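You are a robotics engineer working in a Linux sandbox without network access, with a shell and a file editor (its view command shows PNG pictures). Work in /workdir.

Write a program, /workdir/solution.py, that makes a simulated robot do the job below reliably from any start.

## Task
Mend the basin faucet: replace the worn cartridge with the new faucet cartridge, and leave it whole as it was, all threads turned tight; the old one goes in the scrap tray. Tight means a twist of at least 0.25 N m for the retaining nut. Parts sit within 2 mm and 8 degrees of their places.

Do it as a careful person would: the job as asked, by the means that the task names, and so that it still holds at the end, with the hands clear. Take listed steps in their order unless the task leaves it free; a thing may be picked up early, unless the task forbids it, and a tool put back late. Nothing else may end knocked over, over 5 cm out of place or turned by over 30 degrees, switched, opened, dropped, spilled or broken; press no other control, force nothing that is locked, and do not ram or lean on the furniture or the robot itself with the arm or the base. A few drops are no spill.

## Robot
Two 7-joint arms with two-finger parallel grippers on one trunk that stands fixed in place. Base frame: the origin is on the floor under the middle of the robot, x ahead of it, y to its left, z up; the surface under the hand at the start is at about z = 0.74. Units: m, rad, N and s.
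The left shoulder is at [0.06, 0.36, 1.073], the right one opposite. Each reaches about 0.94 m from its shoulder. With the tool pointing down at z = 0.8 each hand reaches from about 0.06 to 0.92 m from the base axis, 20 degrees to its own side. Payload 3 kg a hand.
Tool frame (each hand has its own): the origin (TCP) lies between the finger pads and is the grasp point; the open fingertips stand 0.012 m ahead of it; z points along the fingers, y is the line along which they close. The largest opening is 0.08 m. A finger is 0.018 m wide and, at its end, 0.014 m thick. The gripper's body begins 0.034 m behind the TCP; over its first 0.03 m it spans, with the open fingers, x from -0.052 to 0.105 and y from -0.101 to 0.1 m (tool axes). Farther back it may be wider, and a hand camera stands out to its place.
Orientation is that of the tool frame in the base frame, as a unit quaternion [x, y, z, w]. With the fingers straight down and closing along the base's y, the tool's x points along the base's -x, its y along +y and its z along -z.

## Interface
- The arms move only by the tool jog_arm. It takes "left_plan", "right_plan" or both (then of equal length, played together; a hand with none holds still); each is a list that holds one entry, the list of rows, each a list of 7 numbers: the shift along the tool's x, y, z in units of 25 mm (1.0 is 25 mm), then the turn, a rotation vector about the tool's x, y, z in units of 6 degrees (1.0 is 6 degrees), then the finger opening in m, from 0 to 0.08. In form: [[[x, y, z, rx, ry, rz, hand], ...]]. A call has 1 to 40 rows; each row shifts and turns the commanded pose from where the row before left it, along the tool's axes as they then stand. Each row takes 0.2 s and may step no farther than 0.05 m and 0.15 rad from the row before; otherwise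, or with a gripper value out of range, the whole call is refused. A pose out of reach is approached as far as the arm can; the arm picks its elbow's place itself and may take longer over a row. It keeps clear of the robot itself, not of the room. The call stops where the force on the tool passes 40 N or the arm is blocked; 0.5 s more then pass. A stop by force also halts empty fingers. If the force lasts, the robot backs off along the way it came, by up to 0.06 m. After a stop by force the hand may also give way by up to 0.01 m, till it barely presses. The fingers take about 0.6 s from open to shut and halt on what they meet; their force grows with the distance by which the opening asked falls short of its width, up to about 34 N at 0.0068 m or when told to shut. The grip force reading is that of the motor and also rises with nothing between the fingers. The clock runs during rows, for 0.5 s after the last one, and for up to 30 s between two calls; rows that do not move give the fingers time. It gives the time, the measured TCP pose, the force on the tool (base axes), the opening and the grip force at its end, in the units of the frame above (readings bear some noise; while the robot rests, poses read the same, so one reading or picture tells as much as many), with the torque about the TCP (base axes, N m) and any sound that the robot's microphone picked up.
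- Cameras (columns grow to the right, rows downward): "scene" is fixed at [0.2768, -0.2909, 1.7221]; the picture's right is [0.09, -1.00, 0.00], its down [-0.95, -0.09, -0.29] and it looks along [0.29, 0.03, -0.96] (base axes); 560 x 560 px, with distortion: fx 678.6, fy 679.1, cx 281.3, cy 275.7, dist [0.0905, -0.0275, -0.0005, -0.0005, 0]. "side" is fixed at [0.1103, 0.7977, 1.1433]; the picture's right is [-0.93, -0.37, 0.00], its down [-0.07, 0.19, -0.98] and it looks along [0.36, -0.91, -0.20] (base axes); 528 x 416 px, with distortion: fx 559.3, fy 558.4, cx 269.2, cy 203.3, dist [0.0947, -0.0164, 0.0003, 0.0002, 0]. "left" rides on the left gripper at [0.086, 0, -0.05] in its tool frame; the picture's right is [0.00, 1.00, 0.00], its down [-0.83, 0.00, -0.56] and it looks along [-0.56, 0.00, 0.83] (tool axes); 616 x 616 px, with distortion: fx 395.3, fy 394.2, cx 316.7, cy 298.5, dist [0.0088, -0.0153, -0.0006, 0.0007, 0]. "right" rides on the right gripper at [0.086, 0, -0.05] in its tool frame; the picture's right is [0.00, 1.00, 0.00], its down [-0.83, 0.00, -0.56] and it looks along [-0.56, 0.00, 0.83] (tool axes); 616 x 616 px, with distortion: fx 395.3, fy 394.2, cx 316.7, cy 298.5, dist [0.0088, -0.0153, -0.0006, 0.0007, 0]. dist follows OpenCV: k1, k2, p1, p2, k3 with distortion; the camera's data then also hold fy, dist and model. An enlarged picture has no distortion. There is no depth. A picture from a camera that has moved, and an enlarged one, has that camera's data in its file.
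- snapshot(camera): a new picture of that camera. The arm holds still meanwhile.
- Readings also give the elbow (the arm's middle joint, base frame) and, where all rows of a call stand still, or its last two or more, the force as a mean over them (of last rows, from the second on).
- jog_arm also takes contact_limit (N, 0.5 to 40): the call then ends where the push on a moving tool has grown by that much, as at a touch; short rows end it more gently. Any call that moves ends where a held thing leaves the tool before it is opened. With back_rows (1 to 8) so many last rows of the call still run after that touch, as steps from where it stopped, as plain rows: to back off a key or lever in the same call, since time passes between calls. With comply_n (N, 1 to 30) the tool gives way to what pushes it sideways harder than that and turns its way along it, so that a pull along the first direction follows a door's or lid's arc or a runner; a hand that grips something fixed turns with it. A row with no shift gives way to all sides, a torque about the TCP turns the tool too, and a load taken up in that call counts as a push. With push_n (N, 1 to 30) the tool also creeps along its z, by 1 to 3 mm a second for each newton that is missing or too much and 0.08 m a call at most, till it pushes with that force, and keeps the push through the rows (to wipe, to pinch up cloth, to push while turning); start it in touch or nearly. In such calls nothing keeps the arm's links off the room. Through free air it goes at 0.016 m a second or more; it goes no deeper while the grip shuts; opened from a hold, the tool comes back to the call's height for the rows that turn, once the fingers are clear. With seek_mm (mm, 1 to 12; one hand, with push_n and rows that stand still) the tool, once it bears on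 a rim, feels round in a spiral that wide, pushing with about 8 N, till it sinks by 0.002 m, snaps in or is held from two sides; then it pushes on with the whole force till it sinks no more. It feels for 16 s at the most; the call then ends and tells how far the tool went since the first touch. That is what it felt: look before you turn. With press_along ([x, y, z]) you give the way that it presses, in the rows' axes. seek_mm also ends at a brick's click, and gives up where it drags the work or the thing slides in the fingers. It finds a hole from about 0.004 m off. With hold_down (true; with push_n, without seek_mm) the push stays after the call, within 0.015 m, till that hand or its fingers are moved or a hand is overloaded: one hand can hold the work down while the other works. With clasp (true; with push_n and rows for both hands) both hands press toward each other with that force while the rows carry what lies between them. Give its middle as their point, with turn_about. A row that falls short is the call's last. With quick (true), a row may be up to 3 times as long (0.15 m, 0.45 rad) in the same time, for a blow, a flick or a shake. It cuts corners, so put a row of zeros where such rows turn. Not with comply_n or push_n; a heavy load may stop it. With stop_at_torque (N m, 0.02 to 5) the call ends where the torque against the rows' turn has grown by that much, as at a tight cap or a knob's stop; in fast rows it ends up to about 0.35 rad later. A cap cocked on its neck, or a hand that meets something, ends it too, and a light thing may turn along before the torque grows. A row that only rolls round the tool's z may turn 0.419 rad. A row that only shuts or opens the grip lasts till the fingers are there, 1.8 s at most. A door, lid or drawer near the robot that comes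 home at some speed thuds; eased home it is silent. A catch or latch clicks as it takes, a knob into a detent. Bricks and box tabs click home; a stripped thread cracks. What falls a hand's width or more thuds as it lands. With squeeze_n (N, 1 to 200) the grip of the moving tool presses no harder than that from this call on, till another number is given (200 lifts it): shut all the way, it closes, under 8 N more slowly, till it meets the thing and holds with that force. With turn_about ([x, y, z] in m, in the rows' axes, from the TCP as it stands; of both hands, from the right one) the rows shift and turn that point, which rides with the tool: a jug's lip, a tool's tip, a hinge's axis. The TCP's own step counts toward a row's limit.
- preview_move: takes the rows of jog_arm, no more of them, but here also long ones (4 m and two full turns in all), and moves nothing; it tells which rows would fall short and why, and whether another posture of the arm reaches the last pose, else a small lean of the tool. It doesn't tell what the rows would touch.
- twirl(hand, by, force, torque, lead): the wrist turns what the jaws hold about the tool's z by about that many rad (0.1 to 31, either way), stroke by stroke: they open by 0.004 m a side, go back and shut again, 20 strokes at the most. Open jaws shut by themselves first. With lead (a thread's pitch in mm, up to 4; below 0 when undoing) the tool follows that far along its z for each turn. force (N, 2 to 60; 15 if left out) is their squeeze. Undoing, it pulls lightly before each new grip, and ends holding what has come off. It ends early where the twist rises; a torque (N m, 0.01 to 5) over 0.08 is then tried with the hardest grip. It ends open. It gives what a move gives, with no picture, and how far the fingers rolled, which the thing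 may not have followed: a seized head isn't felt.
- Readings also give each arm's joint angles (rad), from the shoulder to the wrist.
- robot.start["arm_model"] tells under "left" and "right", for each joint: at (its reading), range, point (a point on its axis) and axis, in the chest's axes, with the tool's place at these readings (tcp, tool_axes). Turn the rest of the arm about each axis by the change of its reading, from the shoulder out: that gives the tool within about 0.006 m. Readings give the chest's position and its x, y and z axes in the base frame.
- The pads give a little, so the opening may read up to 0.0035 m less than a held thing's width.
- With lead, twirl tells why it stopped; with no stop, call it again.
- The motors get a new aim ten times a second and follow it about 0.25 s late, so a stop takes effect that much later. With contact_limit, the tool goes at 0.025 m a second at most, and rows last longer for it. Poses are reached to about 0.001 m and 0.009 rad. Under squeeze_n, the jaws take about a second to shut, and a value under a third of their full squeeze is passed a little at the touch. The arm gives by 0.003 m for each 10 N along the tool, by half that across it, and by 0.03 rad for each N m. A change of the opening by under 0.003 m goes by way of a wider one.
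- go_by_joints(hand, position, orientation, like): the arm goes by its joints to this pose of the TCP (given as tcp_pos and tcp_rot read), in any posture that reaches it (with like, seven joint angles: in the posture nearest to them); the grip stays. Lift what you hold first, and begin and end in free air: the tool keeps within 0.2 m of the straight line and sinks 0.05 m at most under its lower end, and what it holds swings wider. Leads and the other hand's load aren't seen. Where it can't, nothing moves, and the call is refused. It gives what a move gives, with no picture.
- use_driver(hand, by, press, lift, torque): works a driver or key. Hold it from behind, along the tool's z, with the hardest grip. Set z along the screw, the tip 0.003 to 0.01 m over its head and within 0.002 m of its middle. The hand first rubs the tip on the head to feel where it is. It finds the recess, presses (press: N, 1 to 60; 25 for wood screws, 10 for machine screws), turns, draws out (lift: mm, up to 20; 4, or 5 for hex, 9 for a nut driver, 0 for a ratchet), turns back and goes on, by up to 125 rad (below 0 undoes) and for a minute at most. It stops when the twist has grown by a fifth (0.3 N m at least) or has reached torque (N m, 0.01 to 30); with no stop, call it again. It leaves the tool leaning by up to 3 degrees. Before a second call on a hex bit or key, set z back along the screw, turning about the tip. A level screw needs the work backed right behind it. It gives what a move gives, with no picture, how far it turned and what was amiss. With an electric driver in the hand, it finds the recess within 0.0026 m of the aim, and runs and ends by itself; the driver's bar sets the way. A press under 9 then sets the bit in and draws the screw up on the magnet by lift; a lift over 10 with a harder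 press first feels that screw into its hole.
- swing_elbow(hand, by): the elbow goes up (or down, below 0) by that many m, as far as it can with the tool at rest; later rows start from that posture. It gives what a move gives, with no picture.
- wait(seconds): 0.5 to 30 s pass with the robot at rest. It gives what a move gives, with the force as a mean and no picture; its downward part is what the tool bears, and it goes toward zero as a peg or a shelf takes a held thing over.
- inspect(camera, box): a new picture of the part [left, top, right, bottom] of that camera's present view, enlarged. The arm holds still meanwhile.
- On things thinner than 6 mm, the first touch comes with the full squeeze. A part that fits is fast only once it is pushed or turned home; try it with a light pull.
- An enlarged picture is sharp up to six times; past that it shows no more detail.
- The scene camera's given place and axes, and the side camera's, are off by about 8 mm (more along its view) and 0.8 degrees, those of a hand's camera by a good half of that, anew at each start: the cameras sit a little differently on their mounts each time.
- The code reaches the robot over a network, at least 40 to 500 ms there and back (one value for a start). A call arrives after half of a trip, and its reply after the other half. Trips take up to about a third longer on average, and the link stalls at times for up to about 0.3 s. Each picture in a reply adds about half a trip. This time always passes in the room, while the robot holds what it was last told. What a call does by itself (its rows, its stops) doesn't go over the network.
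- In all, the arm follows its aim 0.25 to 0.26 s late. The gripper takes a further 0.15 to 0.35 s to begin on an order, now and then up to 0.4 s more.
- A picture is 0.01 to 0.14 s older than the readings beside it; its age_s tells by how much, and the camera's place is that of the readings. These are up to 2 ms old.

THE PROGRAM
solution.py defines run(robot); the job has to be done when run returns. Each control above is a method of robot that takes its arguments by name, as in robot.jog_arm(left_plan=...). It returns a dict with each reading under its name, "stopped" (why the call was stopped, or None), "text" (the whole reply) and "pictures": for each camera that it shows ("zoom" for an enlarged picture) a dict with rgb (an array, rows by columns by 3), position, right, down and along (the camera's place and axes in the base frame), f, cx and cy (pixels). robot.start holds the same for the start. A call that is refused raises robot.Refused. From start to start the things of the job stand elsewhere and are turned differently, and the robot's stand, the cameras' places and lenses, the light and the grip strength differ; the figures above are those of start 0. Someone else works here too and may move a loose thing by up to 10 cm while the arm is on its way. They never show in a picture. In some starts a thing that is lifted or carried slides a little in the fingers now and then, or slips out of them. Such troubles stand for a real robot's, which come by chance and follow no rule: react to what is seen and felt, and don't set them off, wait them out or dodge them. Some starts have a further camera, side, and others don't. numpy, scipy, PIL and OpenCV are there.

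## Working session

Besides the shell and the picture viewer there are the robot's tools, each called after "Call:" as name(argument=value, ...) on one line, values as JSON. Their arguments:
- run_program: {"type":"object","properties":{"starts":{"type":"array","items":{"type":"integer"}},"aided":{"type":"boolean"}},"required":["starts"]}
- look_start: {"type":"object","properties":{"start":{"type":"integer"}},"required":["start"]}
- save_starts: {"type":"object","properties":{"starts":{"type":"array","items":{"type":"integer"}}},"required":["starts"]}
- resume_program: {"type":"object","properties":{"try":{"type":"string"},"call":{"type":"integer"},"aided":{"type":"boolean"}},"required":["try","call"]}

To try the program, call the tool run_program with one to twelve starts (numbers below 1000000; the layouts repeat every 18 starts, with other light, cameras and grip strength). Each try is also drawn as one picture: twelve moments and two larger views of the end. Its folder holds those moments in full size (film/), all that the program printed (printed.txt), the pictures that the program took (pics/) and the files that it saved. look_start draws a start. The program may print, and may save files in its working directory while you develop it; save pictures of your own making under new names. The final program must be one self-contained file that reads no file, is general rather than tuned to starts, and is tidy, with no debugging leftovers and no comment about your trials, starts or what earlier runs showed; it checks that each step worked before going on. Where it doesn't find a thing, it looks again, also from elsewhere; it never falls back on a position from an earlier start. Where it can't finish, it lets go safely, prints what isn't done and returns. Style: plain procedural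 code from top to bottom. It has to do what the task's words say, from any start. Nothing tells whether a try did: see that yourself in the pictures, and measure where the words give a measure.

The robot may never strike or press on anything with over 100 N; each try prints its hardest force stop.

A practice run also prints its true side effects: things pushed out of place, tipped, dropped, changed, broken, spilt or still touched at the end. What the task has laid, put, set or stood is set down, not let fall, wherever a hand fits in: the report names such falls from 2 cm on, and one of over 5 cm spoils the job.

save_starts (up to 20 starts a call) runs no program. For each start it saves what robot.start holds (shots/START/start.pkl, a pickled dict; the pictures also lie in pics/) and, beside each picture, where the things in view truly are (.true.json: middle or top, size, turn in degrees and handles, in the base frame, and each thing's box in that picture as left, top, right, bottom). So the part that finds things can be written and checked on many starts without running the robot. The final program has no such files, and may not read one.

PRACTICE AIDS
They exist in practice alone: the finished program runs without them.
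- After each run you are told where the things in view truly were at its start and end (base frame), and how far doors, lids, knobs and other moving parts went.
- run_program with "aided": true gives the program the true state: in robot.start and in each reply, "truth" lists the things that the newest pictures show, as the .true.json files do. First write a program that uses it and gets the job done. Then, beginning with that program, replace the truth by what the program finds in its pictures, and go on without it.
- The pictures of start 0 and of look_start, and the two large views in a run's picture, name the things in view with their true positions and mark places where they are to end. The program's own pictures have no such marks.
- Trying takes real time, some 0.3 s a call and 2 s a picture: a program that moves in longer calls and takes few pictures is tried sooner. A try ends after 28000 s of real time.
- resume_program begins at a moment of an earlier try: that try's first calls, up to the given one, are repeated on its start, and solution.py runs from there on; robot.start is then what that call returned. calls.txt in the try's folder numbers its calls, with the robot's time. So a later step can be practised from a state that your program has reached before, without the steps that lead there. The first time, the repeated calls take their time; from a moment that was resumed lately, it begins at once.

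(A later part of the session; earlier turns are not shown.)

View /tmp/m.png

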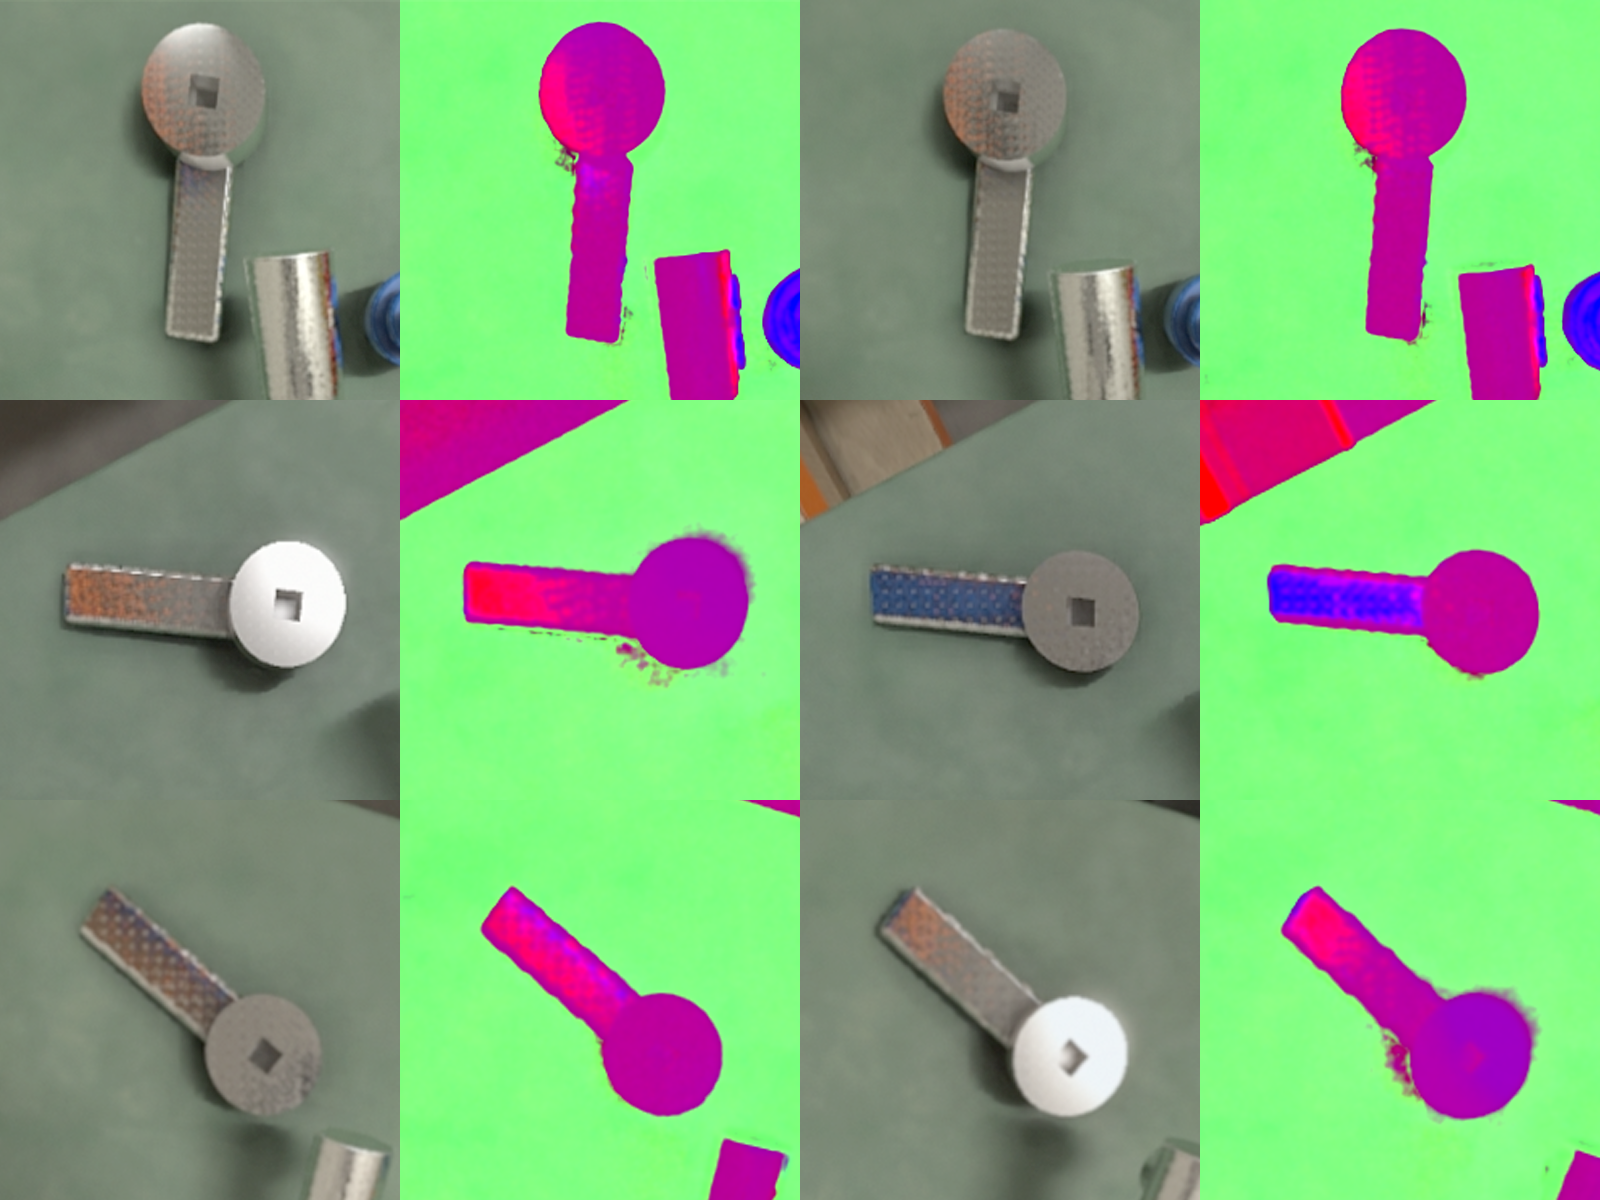

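```bash
cd /workdir; wc -l dev/p/*.py; cat dev/p/a_head.py dev/p/b_cam.py dev/p/c_move.py
```

```text
  136 dev/p/a_head.py
  150 dev/p/b_cam.py
  149 dev/p/c_move.py
  132 dev/p/d_map.py
  119 dev/p/e_faucet.py
  356 dev/p/f_find.py
  318 dev/p/g_handle.py
  199 dev/p/h_job.py
 1559 total
"""Replaces the cartridge of a basin faucet with one hand, guided by that hand's camera."""
from contextlib import suppress
from itertools import product
from types import SimpleNamespace

import cv2
import numpy as np
from scipy.optimize import least_squares
from scipy.spatial import ConvexHull
from scipy.spatial.transform import Rotation

UP = np.array([0.0, 0.0, 1.0])
FINGERTIP = 0.012
WRIST_RANGE, WRIST_LIMIT = 1.9, 2.7
ELBOW_ROOM = 0.035
DOT_GAP, DOT_RADIUS = 0.006, 0.00238
DOT_NOISE = np.array([0.2, 0.2, 0.05, 0.05, 0.014, 0.014, 0.04]) / 1000
HUB_HEIGHT = 0.0247
LEVER_SEAT, NUT_SEAT, CARTRIDGE_SEAT = 0.124, 0.087, 0.070
PLATE, TRAY_FLOOR = (0.041, 0.073, 0.018), 0.004
UNDER_SPOUT = np.array([[(0.03, -0.013, 0), (0.115, 0.013, 0.05)]])
CAMERA_PLACE = np.array([0.086, 0.0, -0.05])
HAND = [[(-0.024, -0.101, -0.06), (0.024, 0.101, -0.034)], [(-0.032, -0.104, -0.12), (0.032, 0.104, -0.06)],
        [(-0.053, -0.015, -0.085), (-0.03, 0.015, -0.046)], [(0.03, -0.015, -0.1), (0.108, 0.015, -0.052)],
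        [(-0.06, -0.06, -0.22), (0.06, 0.06, -0.12)]]
LIKENESS, BORE_EDGE = 0.6, 0.15
THREAD_PITCH, THREAD_LENGTH = 0.0015, 0.0045
STROKE, TIGHT = np.radians(100), 0.5
FINGER_ROOM, SQUEEZE = 0.022, 0.008
PITCHES = np.arange(-10, 7) / 10
NUDGES = np.array([(0, 0), (0, 0), (1, 0), (-1, 0), (0, 0.8), (0, -0.8), (0, 0), (1.8, 0), (-1.8, 0)]) / 1000
CELL, MAP_SIZE = 0.004, 280


class GiveUp(Exception):
    """The job cannot go on."""


class Slipped(Exception):
    """The part has left the fingers."""


# ---------------------------------------------------------------- shapes
# A thing is a list of convex solids. Its origin is the middle of its foot, x points to its front, z up.

def turned_solid(*profile):
    """A round solid through the (radius, height) pairs."""
    angles = np.linspace(0, 2 * np.pi, 32, endpoint=False)
    return np.array([[r * np.cos(a), r * np.sin(a), z] for r, z in profile for a in angles])


def drum(radius, bottom, top, bevel=0.0):
    return turned_solid((radius - bevel, bottom), (radius, bottom + bevel), (radius, top - bevel), (radius - bevel, top))


def block(xs, ys, zs, rise=0.0):
    return np.array([[x, y, z + rise * (x == xs[1])] for x in xs for y in ys for z in zs])


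def lattice(xs, ys, zs):
    return np.stack(np.meshgrid(xs, ys, zs), -1).reshape(-1, 3)


def filling(low, high, spacing):
    """Points all through the box with these corners."""
    return lattice(*map(np.linspace, low, high, 2 + np.int32((high - low) / spacing)))


def skin(solid):
    """Points all over a solid."""
    points, faces = filling(solid.min(0), solid.max(0), 0.005), ConvexHull(solid).equations
    depth = (points @ faces[:, :3].T + faces[:, 3]).max(1)
    return np.vstack([solid, points[(depth < 1e-6) & (depth > -0.003)]])


def thing(name, solids, **more):
    return SimpleNamespace(name=name, solids=solids, points=np.vstack([skin(solid) for solid in solids]),
                           position=None, axes=np.eye(3), **more)


def make_things(job):
    job.faucet = thing("faucet", [
        block((-0.041, 0.041), (-0.073, 0.073), (0, 0.018)), block((-0.012, 0.012), (-0.091, 0.091), (0, 0.006)),
        drum(0.026, 0, 0.084), drum(0.0215, 0.084, 0.093),
        block((0.02, 0.114), (-0.012, 0.012), (0.045, 0.069), 0.012)])
    job.tray = thing("scrap tray", [
        block((-0.075, 0.075), (-0.06, 0.06), (0, 0.004)),
        *[block((-0.075, 0.075), (0.056 * side, 0.06 * side), (0, 0.035)) for side in (-1, 1)],
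        *[block((0.071 * side, 0.075 * side), (-0.06, 0.06), (0, 0.035)) for side in (-1, 1)]],
        colour="red", coloured=[block((-0.075, 0.075), (-0.06, 0.06), (0, 0.035))], pale=[],
        hold=0, middle=0.02, radius=0.07)
    job.lever = thing("lever", [
        turned_solid((0.021, 0), (0.021, 0.016), (0.012, HUB_HEIGHT)),
        block((0.012, 0.082), (-0.0105, 0.0105), (0.017, 0.022), 0.0095)],
        dots=[turned_solid((DOT_RADIUS, HUB_HEIGHT)) + [0, side * DOT_GAP / 2, 0] for side in (-1, 1)],
        seat=LEVER_SEAT, slack=0.004, hold=0.005, spare=0.01, sides=12, width=0.042, radius=0.021, middle=0.008)
    ring = [drum(0.027, 0, 0.024, 0.0005)]
    job.nut = thing("nut", ring, colour="brass", coloured=ring, pale=[], seat=NUT_SEAT,
                    slack=0.0066, hold=0.018, spare=0.004, sides=36, width=0.054, radius=0.027, middle=0.012)
    body = [drum(0.0175, 0, 0.038, 0.0008), drum(0.012, 0.036, 0.05, 0.0008),
            block((0.015, 0.0205), (-0.003, 0.003), (0.016, 0.036))]
    stem = [block((-0.0045, 0.0045), (-0.0045, 0.0045), (0.05, 0.066))]
    job.old, job.new = [thing(name, body + stem, colour=colour, coloured=coloured, pale=pale, seat=CARTRIDGE_SEAT,
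                              slack=0.003, hold=0.063, spare=0.003, sides=4, width=0.009, radius=0.0175, middle=0.024)
                        for name, colour, coloured, pale in (("worn cartridge", "brown", body + stem, []),
                                                            ("new cartridge", "blue", body, stem))]
    job.parts = [job.lever, job.nut, job.old, job.new]


def placed(solids, position, axes):
    return [position + solid @ axes.T for solid in solids]


def heading(yaw):
    return np.array([np.cos(yaw), np.sin(yaw), 0.0])


def yaw_of(direction):
    return np.arctan2(direction[1], direction[0])


def wrap(angle):
    return (angle + np.pi) % (2 * np.pi) - np.pi


def turned(rotation_vector):
    return Rotation.from_rotvec(rotation_vector).as_matrix()


def turn_between(axes, other_axes):
    return Rotation.from_matrix(axes.T @ other_axes).as_rotvec()


def downward(yaw, pitch=0.0):
    """Tool axes: fingers down, the camera looking toward yaw. Pitch above 0 leans the fingers that way."""
    return Rotation.from_euler("ZY", [yaw, np.pi - pitch]).as_matrix()


# ---------------------------------------------------------------- pictures

def as_view(picture):
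    """A picture as an ideal pinhole view."""
    f, cx, cy = picture["f"], picture["cx"], picture["cy"]
    rgb = np.ascontiguousarray(picture["rgb"])
    if "dist" in picture:
        lens = np.array([[f, 0, cx], [0, picture.get("fy", f), cy], [0, 0, 1.0]])
        ideal = np.array([[f, 0, cx], [0, f, cy], [0, 0, 1.0]])
        rgb = cv2.undistort(rgb, lens, np.array(picture["dist"], float), None, ideal)
    axes = np.array([picture["right"], picture["down"], picture["along"]], float)
    return SimpleNamespace(rgb=rgb, f=f, centre=np.array([cx, cy], float), axes=axes,
                           position=np.array(picture["position"], float))


def corrected(view, mount):
    """The view with its camera shifted and turned on its mount."""
    result = SimpleNamespace(**vars(view))
    result.position = view.position + mount[:3] @ view.axes
    result.axes = turned(mount[3:]) @ view.axes
    return result


def project(view, points):
    local = (np.asarray(points) - view.position) @ view.axes.T
    return view.centre + view.f * local[..., :2] / np.maximum(local[..., 2:], 1e-3)


def at_height(view, pixels, z):
    """Where the rays through the pixels meet the level z."""
    flat = (np.asarray(pixels, float) - view.centre) / view.f
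    rays = flat @ view.axes[:2] + view.axes[2]
    return view.position + rays * (z - view.position[2]) / np.minimum(rays[..., 2:], -0.02)


def scale_at(view, point):
    """Pixels to the metre at that point."""
    return view.f / max((point - view.position) @ view.axes[2], 0.02)


def dot_pairs(view, scale):
    """The marks of each red and blue dot that show side by side, clearest first."""
    logs = np.log(view.rgb.astype(np.float32) + 12)
    radius = DOT_RADIUS * scale
    size = 2 * int(radius) + 3
    found = []
    for tint in (logs[..., 0] - logs[..., 1], logs[..., 2] - (logs[..., 0] + logs[..., 1]) / 2):
        blob = cv2.GaussianBlur(tint, (0, 0), 0.55 * radius) - cv2.GaussianBlur(tint, (0, 0), 1.6 * radius)
        rows, columns = np.nonzero((blob == cv2.dilate(blob, np.ones((size, size)))) & (blob > 0.04))
        found.append((tint, np.c_[columns, rows][np.argsort(-blob[rows, columns])[:300]]))
    (red, reds), (blue, blues) = found
    gaps = np.linalg.norm(reds[:, None] - blues[None], axis=2) / (DOT_GAP * scale)
    ring = np.exp(1j * np.linspace(0, 2 * np.pi, 24, endpoint=False))
    pairs = []
    for i, j in zip(*np.nonzero((gaps > 0.45) & (gaps < 1.6))):
        one, other = complex(*reds[i]), complex(*blues[j])
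        options = []
        for squash in (0.85, 0.5):
            around = (one + other) / 2 + (other - one) * (1.3 * ring.real + squash * 1j * ring.imag)
            grounds = [sample(tint, np.c_[around.real, around.imag]) for tint in (red, blue)]
            contrast = min(red[reds[i][1], reds[i][0]] - np.percentile(grounds[0], 90),
                           blue[blues[j][1], blues[j][0]] - np.percentile(grounds[1], 90))
            options.append((contrast - np.std(grounds, axis=1).sum(), *np.median(grounds, axis=1)))
        clearness, red_ground, blue_ground = max(options)
        if clearness > 0.08 and in_picture(view, np.array([reds[i], blues[j]])).all():
            pairs.append((clearness, dot_marks(blob_shape(red - red_ground, reds[i], radius),
                                               blob_shape(blue - blue_ground, blues[j], radius))))
    return [marks for _, marks in sorted(pairs, key=lambda pair: -pair[0])]


def dot_marks(red, blue):
    """Seven lengths in pixels: the middle of two dots, the way from blue to red, their flattening and their size."""
    spread = (red[1] + blue[1]) / 2
    root = np.sqrt(max(np.linalg.det(spread), 1e-9))
    (wide, skew), (_, high) = 2 * (spread + root * np.eye(2)) / np.sqrt(np.trace(spread) + 2 * root)
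    return np.r_[(red[0] + blue[0]) / 2, red[0] - blue[0], (wide - high) / 2, skew, (wide + high) / 2]


def dot_pixels(marks):
    return marks[:2] + [[0.5], [-0.5]] * marks[2:4]


def sample(image, pixels):
    pixels = np.asarray(pixels, np.float32)
    flat = pixels.reshape(-1, 1, 2)
    values = [cv2.remap(image, flat[i:i + 30000], None, cv2.INTER_LINEAR, borderMode=cv2.BORDER_REPLICATE)
              for i in range(0, len(flat), 30000)]
    return np.concatenate(values).reshape(pixels.shape[:-1] + image.shape[2:])


def blob_shape(tint, pixel, radius):
    """The middle of the blob at that pixel, and its spread."""
    offsets = lattice(*[np.linspace(-1.5, 1.5, 61) * radius] * 2, [0])[:, :2]
    offsets = offsets[np.linalg.norm(offsets, axis=1) <= 1.5 * radius]
    middle = np.array(pixel, float)
    for _ in range(4):
        values = sample(tint, middle + offsets)
        weights = np.clip(values / max(np.percentile(values, 92), 1e-3), 0.3, 0.7) - 0.3 + 1e-9
        middle = middle + weights @ offsets / weights.sum()
    return middle, np.cov(offsets.T, aweights=weights)


def look(job, point=None, reach=0.06):
    """A view through the working hand's camera; with a point, an enlarged one of what lies round it."""
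    view = corrected(as_view(job.robot.snapshot(camera=job.hand)["pictures"][job.hand]), job.mount)
    if point is not None:
        view = corrected(enlarge(job, job.hand, view, point, reach), job.mount)
    half = reading(job, "grip_width") / 2
    fingers = [block((-x, x), (side * (half + inner), side * (half + outer)), zs) for side in (-1, 1)
               for x, inner, outer, zs in ((0.0105, 0, 0.017, (-0.034, 0.0135)), (0.016, 0.005, 0.045, (-0.05, -0.008)))]
    view.hidden = shadow(view, placed(fingers, *tool_pose(job)))
    return view


def shadow(view, solids):
    """The pixels that the solids cover."""
    mask = np.zeros(view.rgb.shape[:2], np.uint8)
    for solid in solids:
        cv2.fillConvexPoly(mask, cv2.convexHull(np.int32(np.clip(project(view, solid), -20000, 20000))), 1)
    return cv2.dilate(mask, np.ones((5, 5)))


def enlarge(job, camera, view, point, reach):
    size = np.array(view.rgb.shape[1::-1])
    half = int(np.clip(reach * scale_at(view, point), 45, size.min() // 2))
    u, v = np.clip(project(view, point), half, size - half).astype(int).tolist()
    return as_view(job.robot.inspect(camera=camera, box=[u - half, v - half, u + half, v + half])["pictures"]["zoom"])


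def tints(view):
    """Redness and blueness of each pixel, whatever its brightness."""
    logs = np.log(cv2.GaussianBlur(view.rgb.astype(np.float32), (0, 0), 0.8) + 6)
    return logs[..., [0, 2]] - logs[..., [1]]


def shade(job, view, colour):
    """How surely each pixel has that colour, from 0 to 1."""
    red, blue = np.moveaxis(tints(view) - job.table_tint, 2, 0)
    excess = {"table": [(0.11 - np.hypot(red, blue)) * 3],
              "red": [red - 0.52, blue + 0.16],
              "blue": [blue - 0.6 * red - 0.24],
              "brass": [-blue - 0.3, red + 0.05, 0.62 - red],
              "brown": [(red - 0.13) * 2, (0.115 - 0.25 * red - blue) * 3, (blue + 0.15 + 0.3 * red) * 2]}[colour]
    return np.float32(np.clip(0.5 + np.min(excess, axis=0) / 0.24, 0, 1))


def in_picture(view, pixels):
    return ((pixels > 2) & (pixels < np.array(view.rgb.shape[1::-1]) - 3)).all(-1)


# ---------------------------------------------------------------- moving

def reading(job, name):
    return np.array(job.last[job.hand + "_" + name])


def tool_pose(job):
    return reading(job, "tcp_pos"), Rotation.from_quat(reading(job, "tcp_rot")).as_matrix()


def use_hand(job, hand):
    job.hand = hand
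    job.aim, job.aim_axes = tool_pose(job)
    job.opening = float(np.clip(reading(job, "grip_width"), 0, 0.08))


def rows_between(start, start_axes, end, end_axes, opening, step, turn_step):
    """Rows along a straight line, eased in and out."""
    turn = turn_between(start_axes, end_axes)
    count = max(1, int(np.ceil(max(np.linalg.norm(end - start) / step, np.linalg.norm(turn) / turn_step))))
    shares = np.ones(count)
    if np.linalg.norm(end - start) > 0.012 and step > 0.006:
        shares = np.r_[0.4, np.ones(max(count - 1, 1)), 0.5, 0.15]
    rows, axes = [], start_axes
    for share in shares / shares.sum():
        rows.append([*(axes.T @ (end - start) * share / 0.025), *(turn * share / np.radians(6)), opening])
        axes = axes @ turned(turn * share)
    return rows


def roll_rows(angle, step, opening):
    count = max(1, int(np.ceil(abs(angle) / step)))
    return [[0, 0, 0, 0, 0, angle / count / np.radians(6), opening]] * count


def jog(job, rows, **options):
    """Plays rows and keeps track of the commanded pose; tells why they were stopped, or None."""
    for first in range(0, len(rows), 40):
        batch = [[float(value) for value in row] for row in rows[first:first + 40]]
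        job.last = job.robot.jog_arm(**{job.hand + "_plan": [batch]}, **options)
        for row in batch:
            job.aim = job.aim + job.aim_axes @ np.array(row[:3]) * 0.025
            job.aim_axes = job.aim_axes @ turned(np.array(row[3:6]) * np.radians(6))
        position, axes = tool_pose(job)
        turn = turn_between(job.aim_axes, axes)
        astray = np.linalg.norm(position - job.aim) > 0.003 or np.linalg.norm(turn) > 0.025
        trust = 1 if job.last["stopped"] or astray else 0.3
        job.aim, job.aim_axes = job.aim + trust * (position - job.aim), job.aim_axes @ turned(trust * turn)
        if job.held and reading(job, "grip_width") < job.opening + 0.0015:
            raise Slipped
        if job.last["stopped"]:
            return job.last["stopped"]
    return None


def move(job, *poses, step=0.035, turn_step=0.14, **options):
    """Straight lines through the poses, each (position, axes)."""
    rows, start, start_axes = [], job.aim, job.aim_axes
    for end, end_axes in poses:
        rows += rows_between(start, start_axes, end, end_axes, job.opening, step, turn_step)
        start, start_axes = end, end_axes
    return jog(job, rows, **options)


def shift(job, by, **options):
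    return move(job, (job.aim + by, job.aim_axes), **options)


def settle(job, position, axes):
    """Goes to a pose near by, and again while the hand is found off it."""
    for _ in range(3):
        move(job, (position, axes), step=0.005)
        now, now_axes = tool_pose(job)
        if np.linalg.norm((position - now)[:2]) < 0.0012 and np.linalg.norm(turn_between(now_axes, axes)) < 0.015:
            break


def set_fingers(job, opening):
    job.opening = opening
    jog(job, [[0, 0, 0, 0, 0, 0, opening]])
    return float(reading(job, "grip_width"))


def lower_to(job, z, force=4.0, step=0.003):
    """Goes straight down until something is touched or z is reached; tells whether it touched."""
    return bool(shift(job, UP * (z - job.aim[2]), step=step, contact_limit=force))


def shoulder(job, hand):
    start = job.robot.start
    return start["chest position"] + np.array(start["arm_model"][hand]["point"][1]) @ start["chest axes"]


def arm_at(job, angles):
    """How far the elbow stands out beyond the shoulder at these joint angles, and the tool's Jacobian."""
    model = job.robot.start["arm_model"][job.hand]
    rotation, offset, points, axes = np.eye(3), np.zeros(3), [], []
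    for point, axis, change in zip(model["point"], model["axis"], angles - model["at"]):
        points.append(rotation @ point + offset)
        axes.append(rotation @ axis)
        turn = turned(axes[-1] * change)
        rotation, offset = turn @ rotation, turn @ (offset - points[-1]) + points[-1]
    levers = np.cross(axes, rotation @ model["tcp"] + offset - points)
    chest = np.array(job.robot.start["chest axes"])
    return (points[3][1] - points[0][1]) * np.sign(points[0][1]), np.hstack([levers @ chest, axes @ chest]).T


def elbow_swing(job, angles, poses):
    """How far the elbow will stand out at the most on the way through the poses."""
    start, start_axes, most = job.aim, job.aim_axes, arm_at(job, angles)[0]
    for end, end_axes in poses:
        change = np.r_[end - start, start_axes @ turn_between(start_axes, end_axes)]
        count = 1 + int(np.linalg.norm(change[:3]) / 0.025 + np.linalg.norm(change[3:]) / 0.25)
        for _ in range(count):
            angles = angles + np.linalg.pinv(arm_at(job, angles)[1], 0.01) @ change / count
        most = max(most, arm_at(job, angles)[0])
        start, start_axes = end, end_axes
    return most


def keep_elbow_in(job, poses):
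    """In free air: shifts the elbow so that on the coming way it keeps off what stands beside the robot."""
    now = reading(job, "joint angles")
    best = elbow_swing(job, now, poses), now
    if best[0] <= ELBOW_ROOM:
        return
    for side in (-1, 1):
        angles = now
        for _ in range(7):
            idle = np.linalg.svd(arm_at(job, angles)[1])[2][-1]
            angles = angles + 0.12 * side * np.sign(idle[0]) * idle
            swing = max(elbow_swing(job, angles, poses), ELBOW_ROOM - 0.012)
            if swing < best[0] - 0.002:
                best = swing, angles
    if best[1] is not now:
        job.last = job.robot.go_by_joints(hand=job.hand, position=job.aim.tolist(), like=best[1].tolist(),
                                          orientation=Rotation.from_matrix(job.aim_axes).as_quat().tolist())
        job.aim, job.aim_axes = tool_pose(job)


def fly(job, *poses):
    """A move through free air. With a part in hand it is slow and ends at a touch; tells whether it got through."""
    keep_elbow_in(job, [*poses, (poses[-1][0] - 0.04 * UP, poses[-1][1])])
    stopped = move(job, *poses, step=0.015, contact_limit=8) if job.held else move(job, *poses)
    if stopped and not job.held:
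        raise GiveUp("the arm was stopped on its way: " + stopped)
    return not stopped
```

```bash
cd /workdir; cat dev/p/d_map.py dev/p/e_faucet.py
```

```text
# ---------------------------------------------------------------- room on the table

def cells(job, points):
    return (np.asarray(points)[..., :2] - job.corner) / CELL


def map_table(job, views):
    """Heights of what stands about: space is empty where some picture shows the table through it."""
    levels = np.arange(0, 0.28, 0.01)
    grid = job.corner + CELL * np.stack(np.meshgrid(np.arange(MAP_SIZE), np.arange(MAP_SIZE)), -1)
    empty = np.zeros((len(levels), MAP_SIZE, MAP_SIZE), bool)
    bare = np.zeros((MAP_SIZE, MAP_SIZE), np.uint8)
    for view in views:
        table = shade(job, view, "table") > 0.5
        clear = table | (shade(job, view, "red") > 0.5) | (shade(job, view, "blue") > 0.5)
        masks = cv2.morphologyEx(np.uint8(np.dstack([table, clear])), cv2.MORPH_CLOSE, np.ones((5, 5)))
        masks = cv2.morphologyEx(masks, cv2.MORPH_OPEN, np.ones((11, 11)))
        for index, level in enumerate(levels):
            points = np.dstack([grid, np.full(bare.shape, job.table + level)])
            seen = cv2.remap(masks, np.float32(project(view, points)), None, cv2.INTER_NEAREST)
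            empty[index] |= seen[..., 1] > 0
            if index == 0:
                bare |= seen[..., 0]
    _, labels, stats, _ = cv2.connectedComponentsWithStats(cv2.morphologyEx(bare, cv2.MORPH_OPEN, np.ones((5, 5))))
    bare = np.uint8(labels == 1 + stats[1:, cv2.CC_STAT_AREA].argmax())
    top = cv2.fillConvexPoly(np.zeros_like(bare), cv2.convexHull(cv2.findNonZero(bare)), 1)
    job.edge_distance = cv2.distanceTransform(top, cv2.DIST_L2, 5) * CELL
    heights = np.float32(np.where(empty.any(0), levels[empty.argmax(0)], levels[-1]))
    depth = cv2.distanceTransform(np.uint8(heights > 0), cv2.DIST_L2, 5) * CELL
    heights = np.minimum(heights, np.maximum(0.088, 2 * depth))
    faucet = footprint(job, placed(job.faucet.solids, job.faucet.position, job.faucet.axes))
    heights[(job.edge_distance < 0.02) | (cv2.dilate(faucet, np.ones((9, 9))) > 0)] = 0
    beside_robot = (grid - job.top[:2]) @ job.outward[:2] > 0.19
    heights[(job.edge_distance == 0) & beside_robot] = 0.15
    job.heights = cv2.morphologyEx(heights, cv2.MORPH_OPEN, np.ones((3, 3)))


def footprint(job, solids):
    heights = np.zeros((MAP_SIZE, MAP_SIZE), np.float32)
    for solid in solids:
        outline = cv2.convexHull(np.int32(np.round(cells(job, solid))))
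        top = float(solid[:, 2].max() - job.table)
        heights = np.maximum(heights, cv2.fillConvexPoly(np.zeros_like(heights), outline, top))
    return heights


def height_map(job, spread, without=()):
    """Heights of all things but those named and the held one, each widened by spread."""
    solids = []
    for item in (job.faucet, job.tray, *job.parts):
        if item.position is not None and all(item is not other for other in (job.held, *without)):
            solids += placed(item.solids, item.position, item.axes)
    size = 2 * round(spread / CELL) + 1
    return cv2.dilate(np.maximum(job.heights, footprint(job, solids)),
                      cv2.getStructuringElement(cv2.MORPH_ELLIPSE, (size, size)))


def hand_boxes(narrow, wide):
    """The hand as boxes in tool axes, each given by two corners; its fingers cover these openings."""
    layers = (0.009, 0.014, -0.008, FINGERTIP), (0.0105, 0.02, -0.019, -0.008), (0.0105, 0.026, -0.034, -0.019)
    return np.sort(HAND + [[(-half, side * narrow / 2, back), (half, side * (wide / 2 + thickness), front)]
                           for side in (-1, 1) for half, thickness, back, front in layers], axis=1)


def hand_points(opening):
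    return np.vstack([filling(*box, [0.012, 0.012, 1]) for box in hand_boxes(opening, opening)])


def gap(boxes, points):
    """The least distance between boxes and points."""
    return np.sqrt((np.maximum(np.maximum(boxes[:, :1] - points, points - boxes[:, 1:]), 0) ** 2).sum(2).min())


def part_points(part, position, axes):
    return position + part.points @ axes.T


def surroundings(job, part):
    """Points on all that stands round a part."""
    rows, columns = 2 * np.array(np.nonzero(job.heights[::2, ::2]))
    tops = np.c_[job.corner + CELL * np.c_[columns, rows], job.heights[rows, columns]]
    points = np.vstack([tops * [1, 1, share] + UP * job.table for share in (0.3, 0.65, 1)]
                       + [part_points(item, item.position, item.axes)
                          for item in (job.faucet, job.tray, *job.parts) if item is not part])
    return points[np.linalg.norm((points - part.position)[:, :2], axis=1) < 0.22]


def map_value(job, grid, points):
    index = np.clip(np.int32(np.round(cells(job, points))), 0, MAP_SIZE - 1)
    return grid[index[..., 1], index[..., 0]]


def clearance(job, heights, points, position, axes):
    """How far these points of the tool are above whatever is under them."""
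    points = position + points @ axes.T
    return (points[:, 2] - job.table - map_value(job, heights, points)).min()


def reachable(job, position, axes):
    """Whether the arm can take the hand there, with its wrist off what stands beside the robot."""
    if (position - 0.2 * axes[:, 2] - job.top) @ job.outward > max((position - job.top) @ job.outward + 0.03, 0.13):
        return False
    row = np.r_[(position - job.aim) @ job.aim_axes / 0.025, turn_between(job.aim_axes, axes) / np.radians(6), job.opening]
    return "every row is in reach" in job.robot.preview_move(**{job.hand + "_plan": [[row.tolist()]]})["text"]


def travel(job, goal, axes, margin=0.012):
    """Goes to the goal, or to the lowest safe place above it. What it holds stays as low as it can."""
    heights = height_map(job, 0.012)
    points = hand_points(max(job.opening, reading(job, "grip_width")))
    if job.held:
        points = np.vstack([points, part_points(job.held, *job.in_hand)])
    neutral = downward(job.neutral)
    first, last = turn_between(neutral, job.aim_axes), turn_between(neutral, axes)
    count = 2 + int(max(np.linalg.norm((goal - job.aim)[:2]) / 0.008, np.linalg.norm(last - first) / 0.07))
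    path = [(job.aim + share * (goal - job.aim), neutral @ turned(first + share * (last - first)))
            for share in np.linspace(0, 1, count)]
    floors = np.array([pose[0][2] - clearance(job, heights, points, *pose) + margin for pose in path])
    floors[0], floors[-1] = max(floors[0], job.aim[2]), max(floors[-1], goal[2])
    levels = np.minimum(np.maximum.accumulate(floors), np.maximum.accumulate(floors[::-1])[::-1])
    levels = np.maximum(levels[1:], levels[:-1]) if job.held else np.full(count - 1, floors.max())
    poses, begin = [], 0
    for end in range(1, count):
        if end in (count // 2, count - 1) and np.linalg.norm(last - first) > 2 or end == count - 1 \
                or np.ptp(levels[begin:end + 1]) > 0.015:
            level = levels[begin:end].max()
            poses += [(np.r_[path[i][0][:2], level], path[i][1]) for i in (begin, end)]
            begin = end
    poses.append((np.r_[goal[:2], floors[-1]], axes))
    return fly(job, *poses)


# ---------------------------------------------------------------- the faucet

def draw_back(job, hand):
    """Takes a hand up and back toward its shoulder."""
    use_hand(job, hand)
    home = shoulder(job, hand)
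    raised = np.r_[job.aim[:2], max(job.aim[2] + 0.01, job.table + 0.3)]
    fly(job, (raised, job.aim_axes), (home + 0.33 * heading(yaw_of(job.aim - home)) + 0.08 * UP, job.aim_axes))


def spot_lever(job, camera, picture):
    """The middle and yaw of the red and blue dots on the lever, checked in an enlarged picture; or None."""
    level = job.table + LEVER_SEAT + HUB_HEIGHT
    view = as_view(picture)
    for marks in dot_pairs(view, scale_at(view, at_height(view, view.centre, level)))[:4]:
        guess = at_height(view, marks[:2], level)
        close = enlarge(job, camera, view, guess, 0.04)
        for close_marks in dot_pairs(close, scale_at(close, guess))[:1]:
            red, blue = at_height(close, dot_pixels(close_marks), level)
            if abs(np.linalg.norm(red - blue) / DOT_GAP - 1) < 0.2:
                return (red + blue) / 2, yaw_of(red - blue) - np.pi / 2
    return None


def find_faucet(job):
    found = spot_lever(job, "scene", job.robot.start["pictures"]["scene"])
    if not found:
        for hand in ("left", "right"):
            draw_back(job, hand)
        found = spot_lever(job, "scene", job.robot.snapshot(camera="scene")["pictures"]["scene"])
    for hand, inward in (("left", -1), ("right", 1)):
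        for reach, bearing in ((0.36, 0), (0.52, 0), (0.42, 0.5 * inward)):
            if not found:
                use_hand(job, hand)
                place = shoulder(job, hand) * [1, 1, 0] + reach * heading(bearing) + UP * (job.table + 0.36)
                fly(job, (place, downward(bearing)))
                found = spot_lever(job, hand, job.robot.snapshot(camera=hand)["pictures"][hand])
                draw_back(job, hand)
    if not found:
        raise GiveUp("the faucet was not found")
    job.top, job.yaw = found
    hand, idle = sorted(("left", "right"), key=lambda side: np.linalg.norm(shoulder(job, side) - job.top))
    draw_back(job, idle)
    use_hand(job, hand)
    job.neutral = yaw_of(job.top - shoulder(job, hand))


def fit_camera(job, sights, height_doubt):
    """Solves for the camera's error on its mount and the lever's dots, from pictures of them from several sides."""
    def misfit(x):
        dots = x[6:9] + np.outer([0.5, -0.5], heading(x[9] + np.pi / 2)) * DOT_GAP
        errors = [(project(corrected(view, x[:6]), dots) - pixels) / scale_at(view, job.top) / 0.0001
                  for view, pixels in sights]
        return np.r_[np.ravel(errors), x[:3] / 0.005, x[3:6] / 0.008, (x[8] - job.top[2]) / height_doubt]

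    x = least_squares(misfit, np.r_[job.mount, job.top, job.yaw], x_scale=0.001, loss="soft_l1", f_scale=2).x
    job.mount, job.top, job.yaw = x[:6], x[6:9], x[9]


def measure_faucet(job):
    """Looks at the lever from several sides and touches it. Gives the pictures."""
    views, sights = [], []
    job.opening = 0.08
    over = job.top - 0.02 * heading(job.yaw)
    fly(job, (np.r_[over[:2], max(job.aim[2], over[2] + 0.15)], downward(job.yaw)))
    for ahead, height, turn in ((-0.01, 0.11, 0), (0, 0.08, -1.1), (0, 0.05, -1.1), (-0.03, 0.05, 0),
                                (0, 0.05, 1.1), (0, 0.08, 1.1)):
        yaw = job.neutral + np.clip(wrap(job.yaw - job.neutral) + turn, -WRIST_RANGE, WRIST_RANGE)
        fly(job, (job.top + ahead * heading(job.yaw) + height * UP, downward(yaw)))
        view = as_view(job.robot.snapshot(camera=job.hand)["pictures"][job.hand])
        views.append(view)
        scale = scale_at(view, job.top)
        for marks in dot_pairs(view, scale):
            if np.linalg.norm(marks[:2] - project(corrected(view, job.mount), job.top)) < 0.04 * scale:
                sights.append((view, dot_pixels(marks)))
                fit_camera(job, sights, 0.01)
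                break
    if len(sights) < 4:
        raise GiveUp("the lever's dots were not seen from near")
    job.opening = 0
    fly(job, (job.top + 0.03 * UP, downward(job.yaw)))
    if not lower_to(job, job.top[2] - 0.012, force=3, step=0.0012):
        raise GiveUp("the lever was not felt")
    job.top[2] = tool_pose(job)[0][2] - FINGERTIP
    shift(job, 0.04 * UP)
    fit_camera(job, sights, 0.0001)
    job.table = job.top[2] - LEVER_SEAT - HUB_HEIGHT
    job.corner = job.top[:2] - CELL * MAP_SIZE / 2
    job.outward = heading(job.yaw + np.pi / 2) * np.sign(heading(job.yaw + np.pi / 2) @ job.top)
    job.faucet.position, job.faucet.axes = np.r_[job.top[:2], job.table], turned(UP * (job.yaw + np.pi))
    for part in (job.lever, job.nut, job.old):
        seat(job, part)
    return [corrected(view, job.mount) for view in views]


def seat(job, part):
    part.position, part.axes = job.faucet.position + UP * part.seat, job.faucet.axes


def survey(job):
    """Pictures of the table in front of the faucet and beside it."""
    views = []
    job.opening = 0.08
    for inward in (-0.02, 0.2):
        place = job.faucet.position - 0.15 * heading(job.yaw) - inward * job.outward + 0.28 * UP
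        fly(job, (np.r_[job.aim[:2], place[2]], job.aim_axes), (place, downward(job.yaw)))
        views.append(look(job))
    return views


def learn_table_colour(job, views):
    values = []
    around = job.faucet.position + lattice(np.linspace(0.05, 0.2, 20), np.linspace(-0.2, 0.2, 40), [0]) @ job.faucet.axes.T
    for view in views:
        pixels = project(view, around)
        values.append(sample(tints(view), pixels[in_picture(view, pixels)]))
    job.table_tint = np.median(np.vstack(values), axis=0)
```

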